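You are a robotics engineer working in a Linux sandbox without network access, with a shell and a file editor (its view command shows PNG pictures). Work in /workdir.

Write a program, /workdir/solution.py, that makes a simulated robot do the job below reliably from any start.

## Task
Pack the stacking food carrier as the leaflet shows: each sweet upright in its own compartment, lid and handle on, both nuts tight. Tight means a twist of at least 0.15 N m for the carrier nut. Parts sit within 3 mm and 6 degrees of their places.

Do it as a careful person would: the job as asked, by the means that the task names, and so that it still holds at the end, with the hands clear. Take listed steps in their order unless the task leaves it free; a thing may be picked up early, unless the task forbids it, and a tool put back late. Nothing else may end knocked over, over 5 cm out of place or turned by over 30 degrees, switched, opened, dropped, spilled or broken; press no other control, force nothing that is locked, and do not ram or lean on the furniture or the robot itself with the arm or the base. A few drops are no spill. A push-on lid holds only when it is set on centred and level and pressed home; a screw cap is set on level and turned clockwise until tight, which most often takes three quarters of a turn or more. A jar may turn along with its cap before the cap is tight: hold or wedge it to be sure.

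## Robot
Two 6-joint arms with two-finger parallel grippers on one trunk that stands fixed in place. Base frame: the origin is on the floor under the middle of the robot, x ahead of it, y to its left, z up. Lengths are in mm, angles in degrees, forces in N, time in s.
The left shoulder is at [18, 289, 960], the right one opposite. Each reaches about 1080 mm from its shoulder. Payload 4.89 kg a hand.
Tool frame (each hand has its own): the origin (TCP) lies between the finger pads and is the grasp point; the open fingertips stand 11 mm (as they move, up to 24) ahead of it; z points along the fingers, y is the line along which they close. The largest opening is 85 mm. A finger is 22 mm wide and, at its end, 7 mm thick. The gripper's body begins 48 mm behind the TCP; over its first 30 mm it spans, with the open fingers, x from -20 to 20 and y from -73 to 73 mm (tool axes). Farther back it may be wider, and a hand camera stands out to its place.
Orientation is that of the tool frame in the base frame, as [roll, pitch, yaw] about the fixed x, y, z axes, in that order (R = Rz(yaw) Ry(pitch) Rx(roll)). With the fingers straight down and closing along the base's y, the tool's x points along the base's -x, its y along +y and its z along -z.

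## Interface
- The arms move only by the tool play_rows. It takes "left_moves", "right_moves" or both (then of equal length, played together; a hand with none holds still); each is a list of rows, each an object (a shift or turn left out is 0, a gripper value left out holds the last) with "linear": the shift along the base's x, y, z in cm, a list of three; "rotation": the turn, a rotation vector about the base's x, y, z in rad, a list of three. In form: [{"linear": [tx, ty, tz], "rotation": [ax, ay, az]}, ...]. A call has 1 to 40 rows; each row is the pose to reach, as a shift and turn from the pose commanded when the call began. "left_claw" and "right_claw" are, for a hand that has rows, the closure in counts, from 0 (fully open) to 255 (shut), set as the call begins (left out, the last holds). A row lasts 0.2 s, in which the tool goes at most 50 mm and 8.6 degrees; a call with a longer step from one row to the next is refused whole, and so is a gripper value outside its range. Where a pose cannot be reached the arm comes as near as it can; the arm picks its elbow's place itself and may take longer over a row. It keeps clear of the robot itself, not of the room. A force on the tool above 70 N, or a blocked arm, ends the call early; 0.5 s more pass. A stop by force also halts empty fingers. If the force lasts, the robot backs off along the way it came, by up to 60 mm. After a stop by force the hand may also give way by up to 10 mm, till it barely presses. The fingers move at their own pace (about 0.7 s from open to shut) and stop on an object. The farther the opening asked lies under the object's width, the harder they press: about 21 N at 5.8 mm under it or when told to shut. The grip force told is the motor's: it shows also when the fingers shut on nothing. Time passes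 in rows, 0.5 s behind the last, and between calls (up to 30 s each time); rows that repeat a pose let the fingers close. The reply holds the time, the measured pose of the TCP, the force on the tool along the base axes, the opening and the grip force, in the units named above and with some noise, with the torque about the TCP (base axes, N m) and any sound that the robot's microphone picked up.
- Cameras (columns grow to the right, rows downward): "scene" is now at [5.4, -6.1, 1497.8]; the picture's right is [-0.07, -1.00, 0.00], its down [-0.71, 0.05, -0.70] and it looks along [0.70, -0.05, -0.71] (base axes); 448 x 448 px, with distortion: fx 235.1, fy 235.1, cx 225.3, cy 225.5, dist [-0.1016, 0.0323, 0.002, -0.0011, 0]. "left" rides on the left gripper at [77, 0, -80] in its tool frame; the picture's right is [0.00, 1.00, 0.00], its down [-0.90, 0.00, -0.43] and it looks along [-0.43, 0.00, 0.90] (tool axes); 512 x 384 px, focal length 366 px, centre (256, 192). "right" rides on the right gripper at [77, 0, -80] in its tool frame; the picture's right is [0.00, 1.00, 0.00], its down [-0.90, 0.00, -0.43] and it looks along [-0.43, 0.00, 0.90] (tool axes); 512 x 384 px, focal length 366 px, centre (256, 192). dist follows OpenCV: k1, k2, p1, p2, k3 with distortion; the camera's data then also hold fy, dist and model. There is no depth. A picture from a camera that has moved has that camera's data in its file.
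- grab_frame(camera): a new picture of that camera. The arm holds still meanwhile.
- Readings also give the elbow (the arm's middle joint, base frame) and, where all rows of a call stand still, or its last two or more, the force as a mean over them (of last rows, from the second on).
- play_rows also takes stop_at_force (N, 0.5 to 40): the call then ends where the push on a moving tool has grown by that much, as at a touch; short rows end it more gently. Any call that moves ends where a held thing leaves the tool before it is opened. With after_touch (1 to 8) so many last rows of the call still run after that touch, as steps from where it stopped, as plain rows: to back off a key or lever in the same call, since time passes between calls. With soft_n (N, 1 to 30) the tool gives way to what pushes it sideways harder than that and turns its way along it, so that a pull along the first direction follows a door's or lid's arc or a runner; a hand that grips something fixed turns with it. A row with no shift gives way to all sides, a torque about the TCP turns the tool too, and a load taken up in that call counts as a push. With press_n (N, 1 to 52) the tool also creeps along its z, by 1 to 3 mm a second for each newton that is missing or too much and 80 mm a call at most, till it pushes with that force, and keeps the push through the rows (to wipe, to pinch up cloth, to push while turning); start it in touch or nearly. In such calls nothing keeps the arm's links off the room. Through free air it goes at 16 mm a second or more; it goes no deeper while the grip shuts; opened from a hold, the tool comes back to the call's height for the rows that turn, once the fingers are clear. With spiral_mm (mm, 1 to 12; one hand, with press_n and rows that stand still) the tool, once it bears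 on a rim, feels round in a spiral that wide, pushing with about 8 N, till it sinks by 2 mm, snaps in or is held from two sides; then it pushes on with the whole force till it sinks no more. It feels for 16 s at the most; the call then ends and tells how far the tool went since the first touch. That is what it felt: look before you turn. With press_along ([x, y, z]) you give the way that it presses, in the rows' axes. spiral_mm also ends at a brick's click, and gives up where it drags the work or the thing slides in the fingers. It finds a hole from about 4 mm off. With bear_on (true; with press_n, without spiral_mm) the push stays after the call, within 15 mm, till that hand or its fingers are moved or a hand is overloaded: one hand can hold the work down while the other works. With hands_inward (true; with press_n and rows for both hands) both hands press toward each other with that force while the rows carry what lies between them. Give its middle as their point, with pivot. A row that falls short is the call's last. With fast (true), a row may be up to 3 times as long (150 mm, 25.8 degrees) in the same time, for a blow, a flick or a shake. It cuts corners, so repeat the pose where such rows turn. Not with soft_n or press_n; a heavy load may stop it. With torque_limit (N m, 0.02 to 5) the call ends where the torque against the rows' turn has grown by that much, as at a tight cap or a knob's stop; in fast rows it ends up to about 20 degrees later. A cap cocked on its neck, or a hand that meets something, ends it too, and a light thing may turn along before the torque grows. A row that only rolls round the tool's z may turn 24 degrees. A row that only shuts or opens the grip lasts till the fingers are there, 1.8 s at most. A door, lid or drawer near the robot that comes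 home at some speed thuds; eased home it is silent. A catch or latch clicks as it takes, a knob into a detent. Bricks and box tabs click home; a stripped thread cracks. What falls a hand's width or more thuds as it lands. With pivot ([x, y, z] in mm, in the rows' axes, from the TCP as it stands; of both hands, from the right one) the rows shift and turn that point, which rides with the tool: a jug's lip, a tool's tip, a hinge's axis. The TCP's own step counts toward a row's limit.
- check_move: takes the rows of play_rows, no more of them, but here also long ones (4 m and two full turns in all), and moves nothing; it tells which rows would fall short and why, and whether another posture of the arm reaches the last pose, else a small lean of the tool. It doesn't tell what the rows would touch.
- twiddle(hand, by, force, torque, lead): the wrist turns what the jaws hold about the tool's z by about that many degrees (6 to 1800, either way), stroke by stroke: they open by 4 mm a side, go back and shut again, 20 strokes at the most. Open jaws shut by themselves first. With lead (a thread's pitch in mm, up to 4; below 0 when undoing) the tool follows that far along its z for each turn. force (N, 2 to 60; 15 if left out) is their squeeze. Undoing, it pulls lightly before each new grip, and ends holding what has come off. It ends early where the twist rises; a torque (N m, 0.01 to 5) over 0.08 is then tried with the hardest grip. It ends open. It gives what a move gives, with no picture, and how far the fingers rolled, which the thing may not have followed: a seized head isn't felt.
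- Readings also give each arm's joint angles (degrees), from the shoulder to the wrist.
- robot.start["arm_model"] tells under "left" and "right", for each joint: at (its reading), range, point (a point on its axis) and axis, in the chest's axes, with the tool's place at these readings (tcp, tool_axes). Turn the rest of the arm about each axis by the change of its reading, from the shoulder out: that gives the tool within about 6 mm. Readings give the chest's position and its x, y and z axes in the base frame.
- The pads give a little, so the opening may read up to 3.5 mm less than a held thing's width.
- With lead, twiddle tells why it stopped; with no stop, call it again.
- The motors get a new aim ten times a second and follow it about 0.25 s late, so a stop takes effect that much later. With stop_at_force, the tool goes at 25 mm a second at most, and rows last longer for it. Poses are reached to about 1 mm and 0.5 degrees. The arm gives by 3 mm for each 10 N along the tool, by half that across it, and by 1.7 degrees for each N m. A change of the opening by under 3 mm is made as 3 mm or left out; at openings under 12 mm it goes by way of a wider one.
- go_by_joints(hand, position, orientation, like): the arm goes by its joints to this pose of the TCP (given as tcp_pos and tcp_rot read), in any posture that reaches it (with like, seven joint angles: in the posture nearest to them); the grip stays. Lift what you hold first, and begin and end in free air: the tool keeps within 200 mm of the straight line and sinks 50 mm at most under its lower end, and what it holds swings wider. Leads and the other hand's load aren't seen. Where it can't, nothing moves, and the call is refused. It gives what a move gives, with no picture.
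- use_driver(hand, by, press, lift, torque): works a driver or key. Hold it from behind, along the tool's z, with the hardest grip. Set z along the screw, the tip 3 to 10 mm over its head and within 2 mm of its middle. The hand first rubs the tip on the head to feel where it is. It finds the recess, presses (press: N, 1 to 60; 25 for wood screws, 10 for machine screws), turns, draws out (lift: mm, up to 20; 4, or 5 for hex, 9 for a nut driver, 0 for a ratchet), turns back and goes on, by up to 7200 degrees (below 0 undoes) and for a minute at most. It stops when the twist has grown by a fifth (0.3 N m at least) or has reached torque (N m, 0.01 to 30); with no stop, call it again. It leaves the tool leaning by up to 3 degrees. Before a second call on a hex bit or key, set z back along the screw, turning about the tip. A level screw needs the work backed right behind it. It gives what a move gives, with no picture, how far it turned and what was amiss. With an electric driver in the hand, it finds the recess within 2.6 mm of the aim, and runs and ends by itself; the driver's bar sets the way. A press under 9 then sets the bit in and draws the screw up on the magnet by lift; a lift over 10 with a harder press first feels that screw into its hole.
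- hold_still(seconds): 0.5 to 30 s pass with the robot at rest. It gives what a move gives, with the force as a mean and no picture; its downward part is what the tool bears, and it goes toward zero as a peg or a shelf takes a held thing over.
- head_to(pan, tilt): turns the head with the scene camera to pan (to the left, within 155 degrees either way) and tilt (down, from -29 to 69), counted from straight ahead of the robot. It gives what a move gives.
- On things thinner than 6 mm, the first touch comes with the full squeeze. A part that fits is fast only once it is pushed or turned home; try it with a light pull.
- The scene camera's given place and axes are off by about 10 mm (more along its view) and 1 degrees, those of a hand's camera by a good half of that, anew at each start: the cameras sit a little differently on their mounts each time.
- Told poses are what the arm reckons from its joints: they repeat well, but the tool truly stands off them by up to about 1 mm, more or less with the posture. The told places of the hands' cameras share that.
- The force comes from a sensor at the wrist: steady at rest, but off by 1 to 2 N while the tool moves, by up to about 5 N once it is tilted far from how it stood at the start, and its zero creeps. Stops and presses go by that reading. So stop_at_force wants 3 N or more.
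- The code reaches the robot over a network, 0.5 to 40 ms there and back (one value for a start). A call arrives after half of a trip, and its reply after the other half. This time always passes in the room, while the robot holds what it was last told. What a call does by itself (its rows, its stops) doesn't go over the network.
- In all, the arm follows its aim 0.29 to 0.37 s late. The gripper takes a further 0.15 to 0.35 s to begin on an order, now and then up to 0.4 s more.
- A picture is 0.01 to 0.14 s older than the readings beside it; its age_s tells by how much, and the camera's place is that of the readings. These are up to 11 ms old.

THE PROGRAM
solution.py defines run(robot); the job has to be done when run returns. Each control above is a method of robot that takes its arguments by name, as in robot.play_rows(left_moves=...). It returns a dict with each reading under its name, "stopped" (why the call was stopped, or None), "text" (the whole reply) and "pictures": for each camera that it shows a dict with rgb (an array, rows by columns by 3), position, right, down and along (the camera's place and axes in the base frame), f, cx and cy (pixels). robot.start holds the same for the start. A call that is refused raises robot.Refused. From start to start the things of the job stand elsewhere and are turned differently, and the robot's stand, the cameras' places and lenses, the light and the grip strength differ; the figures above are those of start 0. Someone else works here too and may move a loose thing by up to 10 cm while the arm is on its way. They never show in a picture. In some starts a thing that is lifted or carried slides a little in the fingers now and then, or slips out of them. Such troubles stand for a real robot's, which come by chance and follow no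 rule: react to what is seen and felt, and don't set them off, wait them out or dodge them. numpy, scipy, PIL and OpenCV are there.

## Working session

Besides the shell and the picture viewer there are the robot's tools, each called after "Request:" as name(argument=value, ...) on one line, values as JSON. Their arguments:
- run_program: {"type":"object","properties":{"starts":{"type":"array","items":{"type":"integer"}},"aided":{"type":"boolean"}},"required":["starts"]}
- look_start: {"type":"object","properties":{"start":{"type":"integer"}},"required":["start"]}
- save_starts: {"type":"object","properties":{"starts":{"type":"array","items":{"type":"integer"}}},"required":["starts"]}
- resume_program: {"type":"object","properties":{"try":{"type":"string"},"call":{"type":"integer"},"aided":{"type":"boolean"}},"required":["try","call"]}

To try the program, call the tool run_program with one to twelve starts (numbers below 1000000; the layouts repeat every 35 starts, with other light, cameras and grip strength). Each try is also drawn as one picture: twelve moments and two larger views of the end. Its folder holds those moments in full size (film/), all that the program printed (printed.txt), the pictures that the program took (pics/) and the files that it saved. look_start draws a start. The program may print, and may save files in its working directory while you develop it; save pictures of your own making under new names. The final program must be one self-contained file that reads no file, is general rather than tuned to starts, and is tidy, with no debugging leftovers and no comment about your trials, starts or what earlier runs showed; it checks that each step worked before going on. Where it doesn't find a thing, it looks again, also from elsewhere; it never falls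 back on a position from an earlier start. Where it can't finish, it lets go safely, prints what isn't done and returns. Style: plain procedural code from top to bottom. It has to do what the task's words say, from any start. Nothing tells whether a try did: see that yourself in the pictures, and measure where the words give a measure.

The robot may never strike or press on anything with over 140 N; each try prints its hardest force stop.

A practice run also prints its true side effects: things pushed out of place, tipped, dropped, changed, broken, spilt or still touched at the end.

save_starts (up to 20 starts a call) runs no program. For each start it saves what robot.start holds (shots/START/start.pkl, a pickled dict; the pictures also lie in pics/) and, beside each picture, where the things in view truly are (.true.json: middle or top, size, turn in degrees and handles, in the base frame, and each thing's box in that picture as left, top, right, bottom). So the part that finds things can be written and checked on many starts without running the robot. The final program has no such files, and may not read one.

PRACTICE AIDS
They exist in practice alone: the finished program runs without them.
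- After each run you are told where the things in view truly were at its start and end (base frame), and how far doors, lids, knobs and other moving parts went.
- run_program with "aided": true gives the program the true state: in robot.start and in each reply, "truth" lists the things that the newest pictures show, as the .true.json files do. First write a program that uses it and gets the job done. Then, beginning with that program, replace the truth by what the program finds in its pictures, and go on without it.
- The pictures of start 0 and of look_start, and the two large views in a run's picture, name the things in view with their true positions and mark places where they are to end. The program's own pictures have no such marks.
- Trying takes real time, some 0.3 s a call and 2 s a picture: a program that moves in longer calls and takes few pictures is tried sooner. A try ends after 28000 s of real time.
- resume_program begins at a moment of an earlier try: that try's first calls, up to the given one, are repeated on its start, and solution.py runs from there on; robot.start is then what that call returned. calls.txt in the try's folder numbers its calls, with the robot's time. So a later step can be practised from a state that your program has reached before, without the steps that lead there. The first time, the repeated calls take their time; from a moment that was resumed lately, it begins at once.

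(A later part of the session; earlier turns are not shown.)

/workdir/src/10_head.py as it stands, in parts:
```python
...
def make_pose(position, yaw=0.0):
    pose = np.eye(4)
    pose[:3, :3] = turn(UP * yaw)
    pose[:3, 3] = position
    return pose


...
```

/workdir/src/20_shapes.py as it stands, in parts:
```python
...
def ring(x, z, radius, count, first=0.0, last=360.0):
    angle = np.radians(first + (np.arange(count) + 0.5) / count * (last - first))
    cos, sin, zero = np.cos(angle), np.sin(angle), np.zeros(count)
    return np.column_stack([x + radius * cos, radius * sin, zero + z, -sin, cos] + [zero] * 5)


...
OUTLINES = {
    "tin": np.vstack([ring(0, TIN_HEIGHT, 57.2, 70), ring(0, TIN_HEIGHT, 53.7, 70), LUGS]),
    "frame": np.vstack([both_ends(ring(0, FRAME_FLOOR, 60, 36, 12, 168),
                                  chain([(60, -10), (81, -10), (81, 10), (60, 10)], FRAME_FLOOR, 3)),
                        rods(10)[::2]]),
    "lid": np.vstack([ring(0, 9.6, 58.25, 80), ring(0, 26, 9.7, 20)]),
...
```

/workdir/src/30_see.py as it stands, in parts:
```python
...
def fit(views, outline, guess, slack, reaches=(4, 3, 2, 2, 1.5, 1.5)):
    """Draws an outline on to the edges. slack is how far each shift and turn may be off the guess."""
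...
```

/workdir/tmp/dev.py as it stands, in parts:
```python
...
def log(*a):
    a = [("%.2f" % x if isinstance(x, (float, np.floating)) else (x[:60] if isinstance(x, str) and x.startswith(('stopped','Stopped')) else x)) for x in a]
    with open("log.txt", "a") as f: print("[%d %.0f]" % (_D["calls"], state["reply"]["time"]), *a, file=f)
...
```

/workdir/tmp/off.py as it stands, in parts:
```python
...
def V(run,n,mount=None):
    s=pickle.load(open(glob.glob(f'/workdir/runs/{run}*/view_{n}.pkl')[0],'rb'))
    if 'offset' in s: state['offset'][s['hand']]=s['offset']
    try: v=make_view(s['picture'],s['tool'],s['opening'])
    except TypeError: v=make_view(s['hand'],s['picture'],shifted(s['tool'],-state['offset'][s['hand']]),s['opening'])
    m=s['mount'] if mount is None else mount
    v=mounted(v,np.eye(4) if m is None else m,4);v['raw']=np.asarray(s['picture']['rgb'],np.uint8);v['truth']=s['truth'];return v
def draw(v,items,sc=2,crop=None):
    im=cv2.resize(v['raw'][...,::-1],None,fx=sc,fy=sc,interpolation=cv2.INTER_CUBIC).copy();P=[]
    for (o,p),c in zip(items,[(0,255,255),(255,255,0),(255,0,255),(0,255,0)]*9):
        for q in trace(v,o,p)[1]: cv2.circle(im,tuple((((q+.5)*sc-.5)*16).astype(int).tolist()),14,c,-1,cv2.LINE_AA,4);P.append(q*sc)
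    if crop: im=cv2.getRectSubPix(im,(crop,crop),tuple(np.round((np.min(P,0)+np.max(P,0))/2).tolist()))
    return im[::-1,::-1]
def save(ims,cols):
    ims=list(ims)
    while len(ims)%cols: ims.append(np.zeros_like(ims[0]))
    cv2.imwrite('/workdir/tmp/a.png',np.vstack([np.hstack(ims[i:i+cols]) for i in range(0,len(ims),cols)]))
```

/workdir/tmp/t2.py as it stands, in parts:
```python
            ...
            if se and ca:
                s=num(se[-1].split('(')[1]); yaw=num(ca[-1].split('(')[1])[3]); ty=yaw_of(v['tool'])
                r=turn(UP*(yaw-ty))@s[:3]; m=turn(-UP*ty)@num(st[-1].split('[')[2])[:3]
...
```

```bash
cd /workdir && sed -i "s/\[1\])\[3\]); ty/[1])[3]; ty/" tmp/t2.py; OMP_NUM_THREADS=1 python tmp/t2.py 022 jelly cake blue | sed -E 's/ +/ /g; s/\[ /[/g; s/ \]/]/g; s/held \[[^]]*\] //; s/0\././g'
```

```text
022_start1
 47 blue lean 0 true [.8 -1.2 -.3] firm [-.2 -. .1] .92 .93 move [.3 .5 -.2] end [.1 -.1 .2]
 93 green lean10 true [.4 .7 -.1] firm [-.4 .3 -.1] .84 .87 move [-.1 . .2] end [-1.3 -.4 1.6]
 109 green lean10 true [.9 1.4 .2] firm [-.7 -. -.1] .88 .91 move [-.1 -.5 .2] end [-1.6 -.3 1.8]
 125 green lean10 true [.4 1.3 -.1] firm [-.3 . -.1] .83 .86 move [.6 -.1 -.1] end [-.1 -.1 1.3]
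 141 green lean10 true [.1 -1.1 -.1] firm [-.2 -.3 -.1] .86 .88 move [.3 -.8 -.2] end [-.5 -.4 1.4]
 189 pink lean10 true [.4 -.7 .2] firm [-.6 . -.1] .84 .87 move [-. -.7 .2] end [-1.8 -.8 2.1]
 207 pink lean10 true [.6 .9 .3] firm [-.6 .2 -.1] .85 .86 move [-.3 .3 .1] end [-1.2 -.1 1.8]
 225 pink lean10 true [.9 1.2 .5] firm [-.1 -. -.1] .83 .87 move [-.3 -.3 .1] end [-.9 -.3 1.2]
 242 pink lean10 true [1. .9 -.] firm [.4 .1 -.1] .87 .90 move [.4 -1.5 .3] end [-.3 -1.6 1.5]
 289 cake lean 0 true [1.3 -.2 -.] firm [.2 . .] .87 .90 move [-. -.3 .] end [-1. -.2 .2]
 306 cake lean10 true [1.6 -.2 .2] firm [-.1 -. .] .91 .91 move [-.2 -.3 -.1] end [-1. -.3 .4]
022_start2
 49 blue tin [-.5 -. 5.1]
 53 blue tin [-.2 -.4 5.]
 60 blue tin [-.2 .1 4.9]
 92 blue lean 0 true [-.2 -.3 -.] firm [-.1 .1 .] .81 .81 move [.1 -.8 -.] end [.4 -.4 -.2]
 138 green lean10 true [.6 . -.5] firm [-.4 -.1 -.] .82 .84 move [.5 .1 .1] end [-.8 .1 .7]
 155 green lean10 true [1.4 -.6 .] firm [-.3 -.1 -.1] .87 .89 move [.2 .2 .1] end [-1.8 -.2 1.6]
 172 green lean10 true [.9 .6 -.4] firm [.1 .1 -.1] .84 .86 move [-.1 -.3 -.3] end [-.6 -.7 .5]
 189 green lean10 true [.7 -.7 -.2] firm [-.4 .1 -.1] .80 .80 move [.4 -.2 -.2] end [-.4 -.4 .3]
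 237 pink lean10 true [.3 -.6 .4] firm [-.2 .3 -.] .81 .83 move [.6 .6 .3] end [-.7 .3 .8]
 253 pink lean10 true [1. -.2 -.1] firm [-.2 .2 -.] .89 .90 move [.5 -.2 .1] end [-.8 -.3 1.1]
 269 pink lean10 true [.1 -.5 -.1] firm [. .1 -.1] .86 .87 move [.2 .3 .3] end [-.3 .3 .3]
 286 pink lean10 true [.8 .2 -.5] firm [.1 .2 .] .76 .83 move [.1 -.3 .6] end [-.2 -.6 .5]
 332 cake [99. 99. 99.]
022_start3
 47 blue lean 0 true [-.2 -.6 2.3] firm [.3 -. .] .03 .72 move [.2 -.2 -1.7] end [-.2 . .3]
 92 green lean10 true [1.2 -.7 .5] firm [.8 .1 .] .77 .84 move [.4 .1 -1.4] end [-1.4 .3 .5]
 109 green lean10 true [-. -.6 .2] firm [-1. -.2 -.1] .85 .90 move [.5 -.1 .2] end [-.3 .3 1.5]
 127 green lean10 true [.5 .5 -.1] firm [-.2 -.4 -.1] .85 .87 move [.3 -. .1] end [-.2 .6 .7]
 145 green lean10 true [.5 .5 -.1] firm [. .1 -.] .86 .87 move [-.5 .3 -.3] end [-1.3 .6 1.7]
 191 pink lean10 true [-.1 1. .1] firm [.1 .1 -.] .74 .79 move [-.3 -.3 .1] end [-.4 -.1 .9]
 209 pink lean10 true [.3 .2 .] firm [-.3 -.3 -.] .83 .87 move [. -.1 .2] end [-.1 .4 1.4]
 225 pink lean10 true [-. -.1 -.2] firm [.1 -.1 .] .81 .85 move [-1. .1 .1] end [-.3 -.1 .8]
 245 pink lean10 true [-.6 .2 .4] firm [-.8 -.2 -.1] .82 .82 move [.2 -. .1] end [-.7 .1 .7]
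 289 cake lean 0 true [.4 .8 .1] firm [.4 -. .1] .84 .89 move [.7 .6 .3] end [-1.2 .7 .3]
 307 cake lean10 true [1. .4 -.3] firm [.1 . .] .82 .89 move [.3 -.3 2.] end [1.5 .3 .5]
022_start4
 47 blue lean 0 true [-.3 -.4 .9] firm [. .4 .] .80 .81 move [-.1 -.2 -.4] end [.7 -.7 .1]
 94 green lean10 true [.2 .5 .2] firm [-.4 -.1 -.] .78 .80 move [.2 .6 -.] end [-.9 .9 .9]
 112 green lean10 true [.1 -.5 .5] firm [-.3 .1 -.] .86 .88 move [1. .4 -.] end [. . 1.7]
 130 green lean10 true [. .4 .1] firm [.5 -.1 -.1] .84 .86 move [-.1 -.2 .1] end [-.2 -.4 .6]
 149 green lean10 true [1. -.2 .3] firm [. .3 -.1] .85 .87 move [-.1 .3 .] end [-.8 .1 .5]
 193 pink lean10 true [-.2 -.2 -.2] firm [-.6 .2 -.] .79 .79 move [.1 -.2 .] end [-.6 -.4 -.3]
 210 pink lean10 true [.7 -.1 .3] firm [-.5 -. -.] .85 .86 move [.4 -.3 .1] end [-.7 -.4 1.8]
 226 pink lean10 true [-.4 .7 -.6] firm [-.2 .2 -.] .85 .88 move [.8 .1 -.3] end [.3 -.3 .8]
 243 pink lean10 true [.7 .2 -.1] firm [.4 -. .] .84 .88 move [-.8 .1 .9] end [-1.1 .9 .9]
 289 cake lean 0 true [1.5 .1 -.4] firm [1.2 -. .2] .86 .91 move [.1 .4 .2] end [-2.7 .1 .]
 354 cake [2.7 .4 4.5]
 359 cake [3. . -.6]
022_start5
 48 blue lean 0 true [-1.3 -.9 .6] firm [-.5 -. .] .87 .87 move [.1 -. -.2] end [.5 -.6 .3]
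 93 green lean10 true [.2 .3 .1] firm [-.7 -.1 -.1] .80 .80 move [.4 1. -.4] end [-.8 .5 1.3]
 110 green lean10 true [.4 .7 -.7] firm [-.5 .4 -.1] .86 .86 move [-.3 -.6 -.1] end [-2.5 -.5 1.3]
 127 green lean10 true [.1 .9 -.4] firm [-.6 .3 -.1] .84 .85 move [-. -.3 -.3] end [-1.8 .1 1.2]
 145 green lean10 true [1.1 -.4 -.4] firm [-.8 .3 -.1] .82 .86 move [.3 .1 -.2] end [-2.2 -.2 2.]
022_start7
 30 blue lean 0 true [.9 -.2 .2] firm [-.5 -.2 .] -.01 .90 move [-.4 -.2 -.1] end [-.8 -.1 -.1]
 59 green lean10 true [-.5 -.5 -.3] firm [-.8 -.4 -.2] .89 .88 move [-.3 -.3 .2] end [-.7 -.3 1.]
 78 green lean10 true [.3 -1.1 -.2] firm [-.4 -.2 -.1] .86 .87 move [.1 .7 -.1] end [-1.1 .8 1.9]
 97 green lean10 true [.5 .6 .4] firm [.2 .1 -.1] .82 .84 move [.6 -.1 .] end [1.1 .6 1.3]
 116 green lean10 true [.9 .2 -.6] firm [-.5 .1 -.] .78 .79 move [-.3 -.1 -.3] end [-.8 .1 1.6]
 153 pink lean10 true [-.1 -.7 -.7] firm [-.5 -.4 -.] .89 .90 move [.1 -.3 1.1] end [-.5 -.5 2.4]
 169 pink lean10 true [.2 -.8 .2] firm [-.6 -.3 -.1] .85 .87 move [.6 -.1 .] end [-.4 -. 1.2]
 189 pink lean10 true [1.1 -1.5 .1] firm [.3 -.2 .1] .84 .88 move [-.4 .4 -.4] end [-.7 1.6 1.5]
 208 pink lean10 true [.6 1. .1] firm [-.6 .1 -.] .81 .82 move [.7 .5 -.2] end [.3 .9 1.]
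 242 cake lean 0 true [.8 -.9 -.7] firm [.5 . .1] .85 .90 move [. .6 .1] end [-.7 .8 .2]
 261 cake lean10 true [.1 -.1 -.1] firm [-.3 . .] .86 .85 move [-.2 -.4 -.4] end [-1.1 -.2 .1]
```

```bash
cd /workdir && grep -h "in hand" runs/022*/log.txt | python -c "
import sys,re
for l in sys.stdin:
    n=[float(x) for x in re.findall(r'-?\d+\.?\d*',l)]
    if n[15]-n[8]>0.07 or n[8]<0.6: print(re.sub(' +',' ',l.strip()))
"; cat > tmp/t3.py <<'EOF'
exec(open('/workdir/tmp/off.py').read())
ims=[]
for n,p in ((284,[875.2,-96.7,724,94.2]),(349,[956.6,-276,724,169.8])):
    v=V('022_start4',n);ims.append(draw(v,[(OUTLINES['cake'],make_pose(p[:3],p[3]))],3,480))
v=V('022_start4',289);ims.append(draw(v,[(OUTLINES['cake'],make_pose([765,51,896.5],-122))],2,480))
save(ims,3)
for run,ns in (('022_start5',(153,155)),('022_start1',None),('022_start3',None),('022_start7',None),('022_start2',None)):
  L=open('/workdir/runs/'+run+'/log.txt').read().split('\n')
  for col in ('green','pink'):
    n=int([l for l in L if 'seated '+col in l][-1].split()[0][1:]) if any('seated '+col in l for l in L) else 0
    if not n: continue
    vs=[V(run,n-2),V(run,n)];out=[]
    for t in vs[1]['truth']:
        if col in t['name'] and t['centre'][2]>742:
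            z=732.2 if col=='green' else 776.2
            g=make_pose([*t['centre'][:2],z])
            out.append([fit(vs,o,g,[3,3,5,0,0,0])[2,3]-z for o in (ring(0,28,5.05,30),ring(0,23.7,17.3,30))])
    print(run,col,np.array(out).T.round(1).tolist())
EOF
OMP_NUM_THREADS=1 python tmp/t3.py
```

```text
[49 121] in hand [0.38 0.27 0.02] [ 0.58 -0.47 0.04] 0.11 [-0.34 0.01 5.64] [0.26 0.51 0.01] 0.41
[53 126] in hand [ 0.11 0.19 -0.02] [0.08 0.15 0.04] 0.37 [-0.54 -0.6 11.1 ] [-2.58 5.01 -0.37] 0.50
[60 143] in hand [ 0.12 -0.34 -0.01] [-0.28 0.68 -0.17] 0.54 [ 0.07 -0.34 0.23] [-0.78 0.76 -0.23] 0.54
[332 755] in hand [0.29 0. 0.03] [ 0.03 0.06 -0. ] -0.01 [-0.01 -0. -0.59] [ -0.59 -20.37 0.13] 0.10
[47 121] in hand [ 0.29 -0.04 0.01] [ 0.03 -0.15 -0.08] 0.03 [-0.95 -0.62 3.93] [-0.97 -1.24 -0.83] 0.72
[266 633] in hand [-0.2 -0.1 -0.07] [0.35 0.57 0.02] 0.63 [-0.04 -0.47 1.47] [-1.59 2.41 -0.37] 0.89
[307 716] in hand [0.1 0. 0.03] [ 0.12 0.41 -0.05] 0.82 [0.37 0. 2.48] [ 0.19 -13.84 -0.11] 0.89
[170 398] in hand [-0.13 0.53 0.13] [-0.47 -1.18 0.4 ] 0.76 [-0.81 0.14 2.97] [-0.51 -0.81 0.39] 0.91
[354 800] in hand [-0.37 0. -0.03] [-0. -0. 0.] 0.03 [0.69 0. 6.71] [ 0.06 -2.09 0.01] 0.97
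[359 810] in hand [-0.52 0. -0.02] [ 0.06 0.11 -0.03] 0.50 [-0.17 0. -0.57] [ 0.11 0.46 -0.01] 0.50
[30 80] in hand [-0.48 -0.18 0.01] [ 0.01 -0.08 -0.19] -0.01 [-0.54 -0.54 1.66] [ 0.17 -2.27 -0.91] 0.90
[133 308] in hand [-0.48 0.02 -0.05] [-0.05 0.45 -0.19] 0.45 [0.64 0.51 2.53] [0.99 3.02 0.7 ] 0.85
022_start5 green [[1.5, 1.8, 1.7, 1.7], [1.1, 3.6, 1.9, 2.8]]
022_start1 green [[1.5, 1.5, 1.2, 1.3], [-0.1, 3.0, 2.1, 1.8]]
022_start1 pink [[0.8, 0.7, 0.4, 0.5], [0.1, 1.2, 1.9, 0.0]]
022_start3 green [[1.7, 1.7, 1.5, 1.6], [1.8, 3.6, 2.0, 3.4]]
022_start3 pink [[1.0, 1.1, 0.9, 1.0], [0.7, 3.4, 1.4, 1.1]]
022_start7 green [[2.0, 1.6, 1.5, 1.4], [1.5, 1.5, 2.5, 3.1]]
022_start7 pink [[1.4, 0.7, 1.1, 0.8], [0.4, 1.7, 2.7, 1.6]]
022_start2 green [[1.2, 1.1, 1.3, 1.0], [2.9, 3.1, 2.3, 2.5]]
022_start2 pink [[1.6, 1.2, 1.0, 1.1], [0.9, 3.6, 2.8, 3.1]]
```

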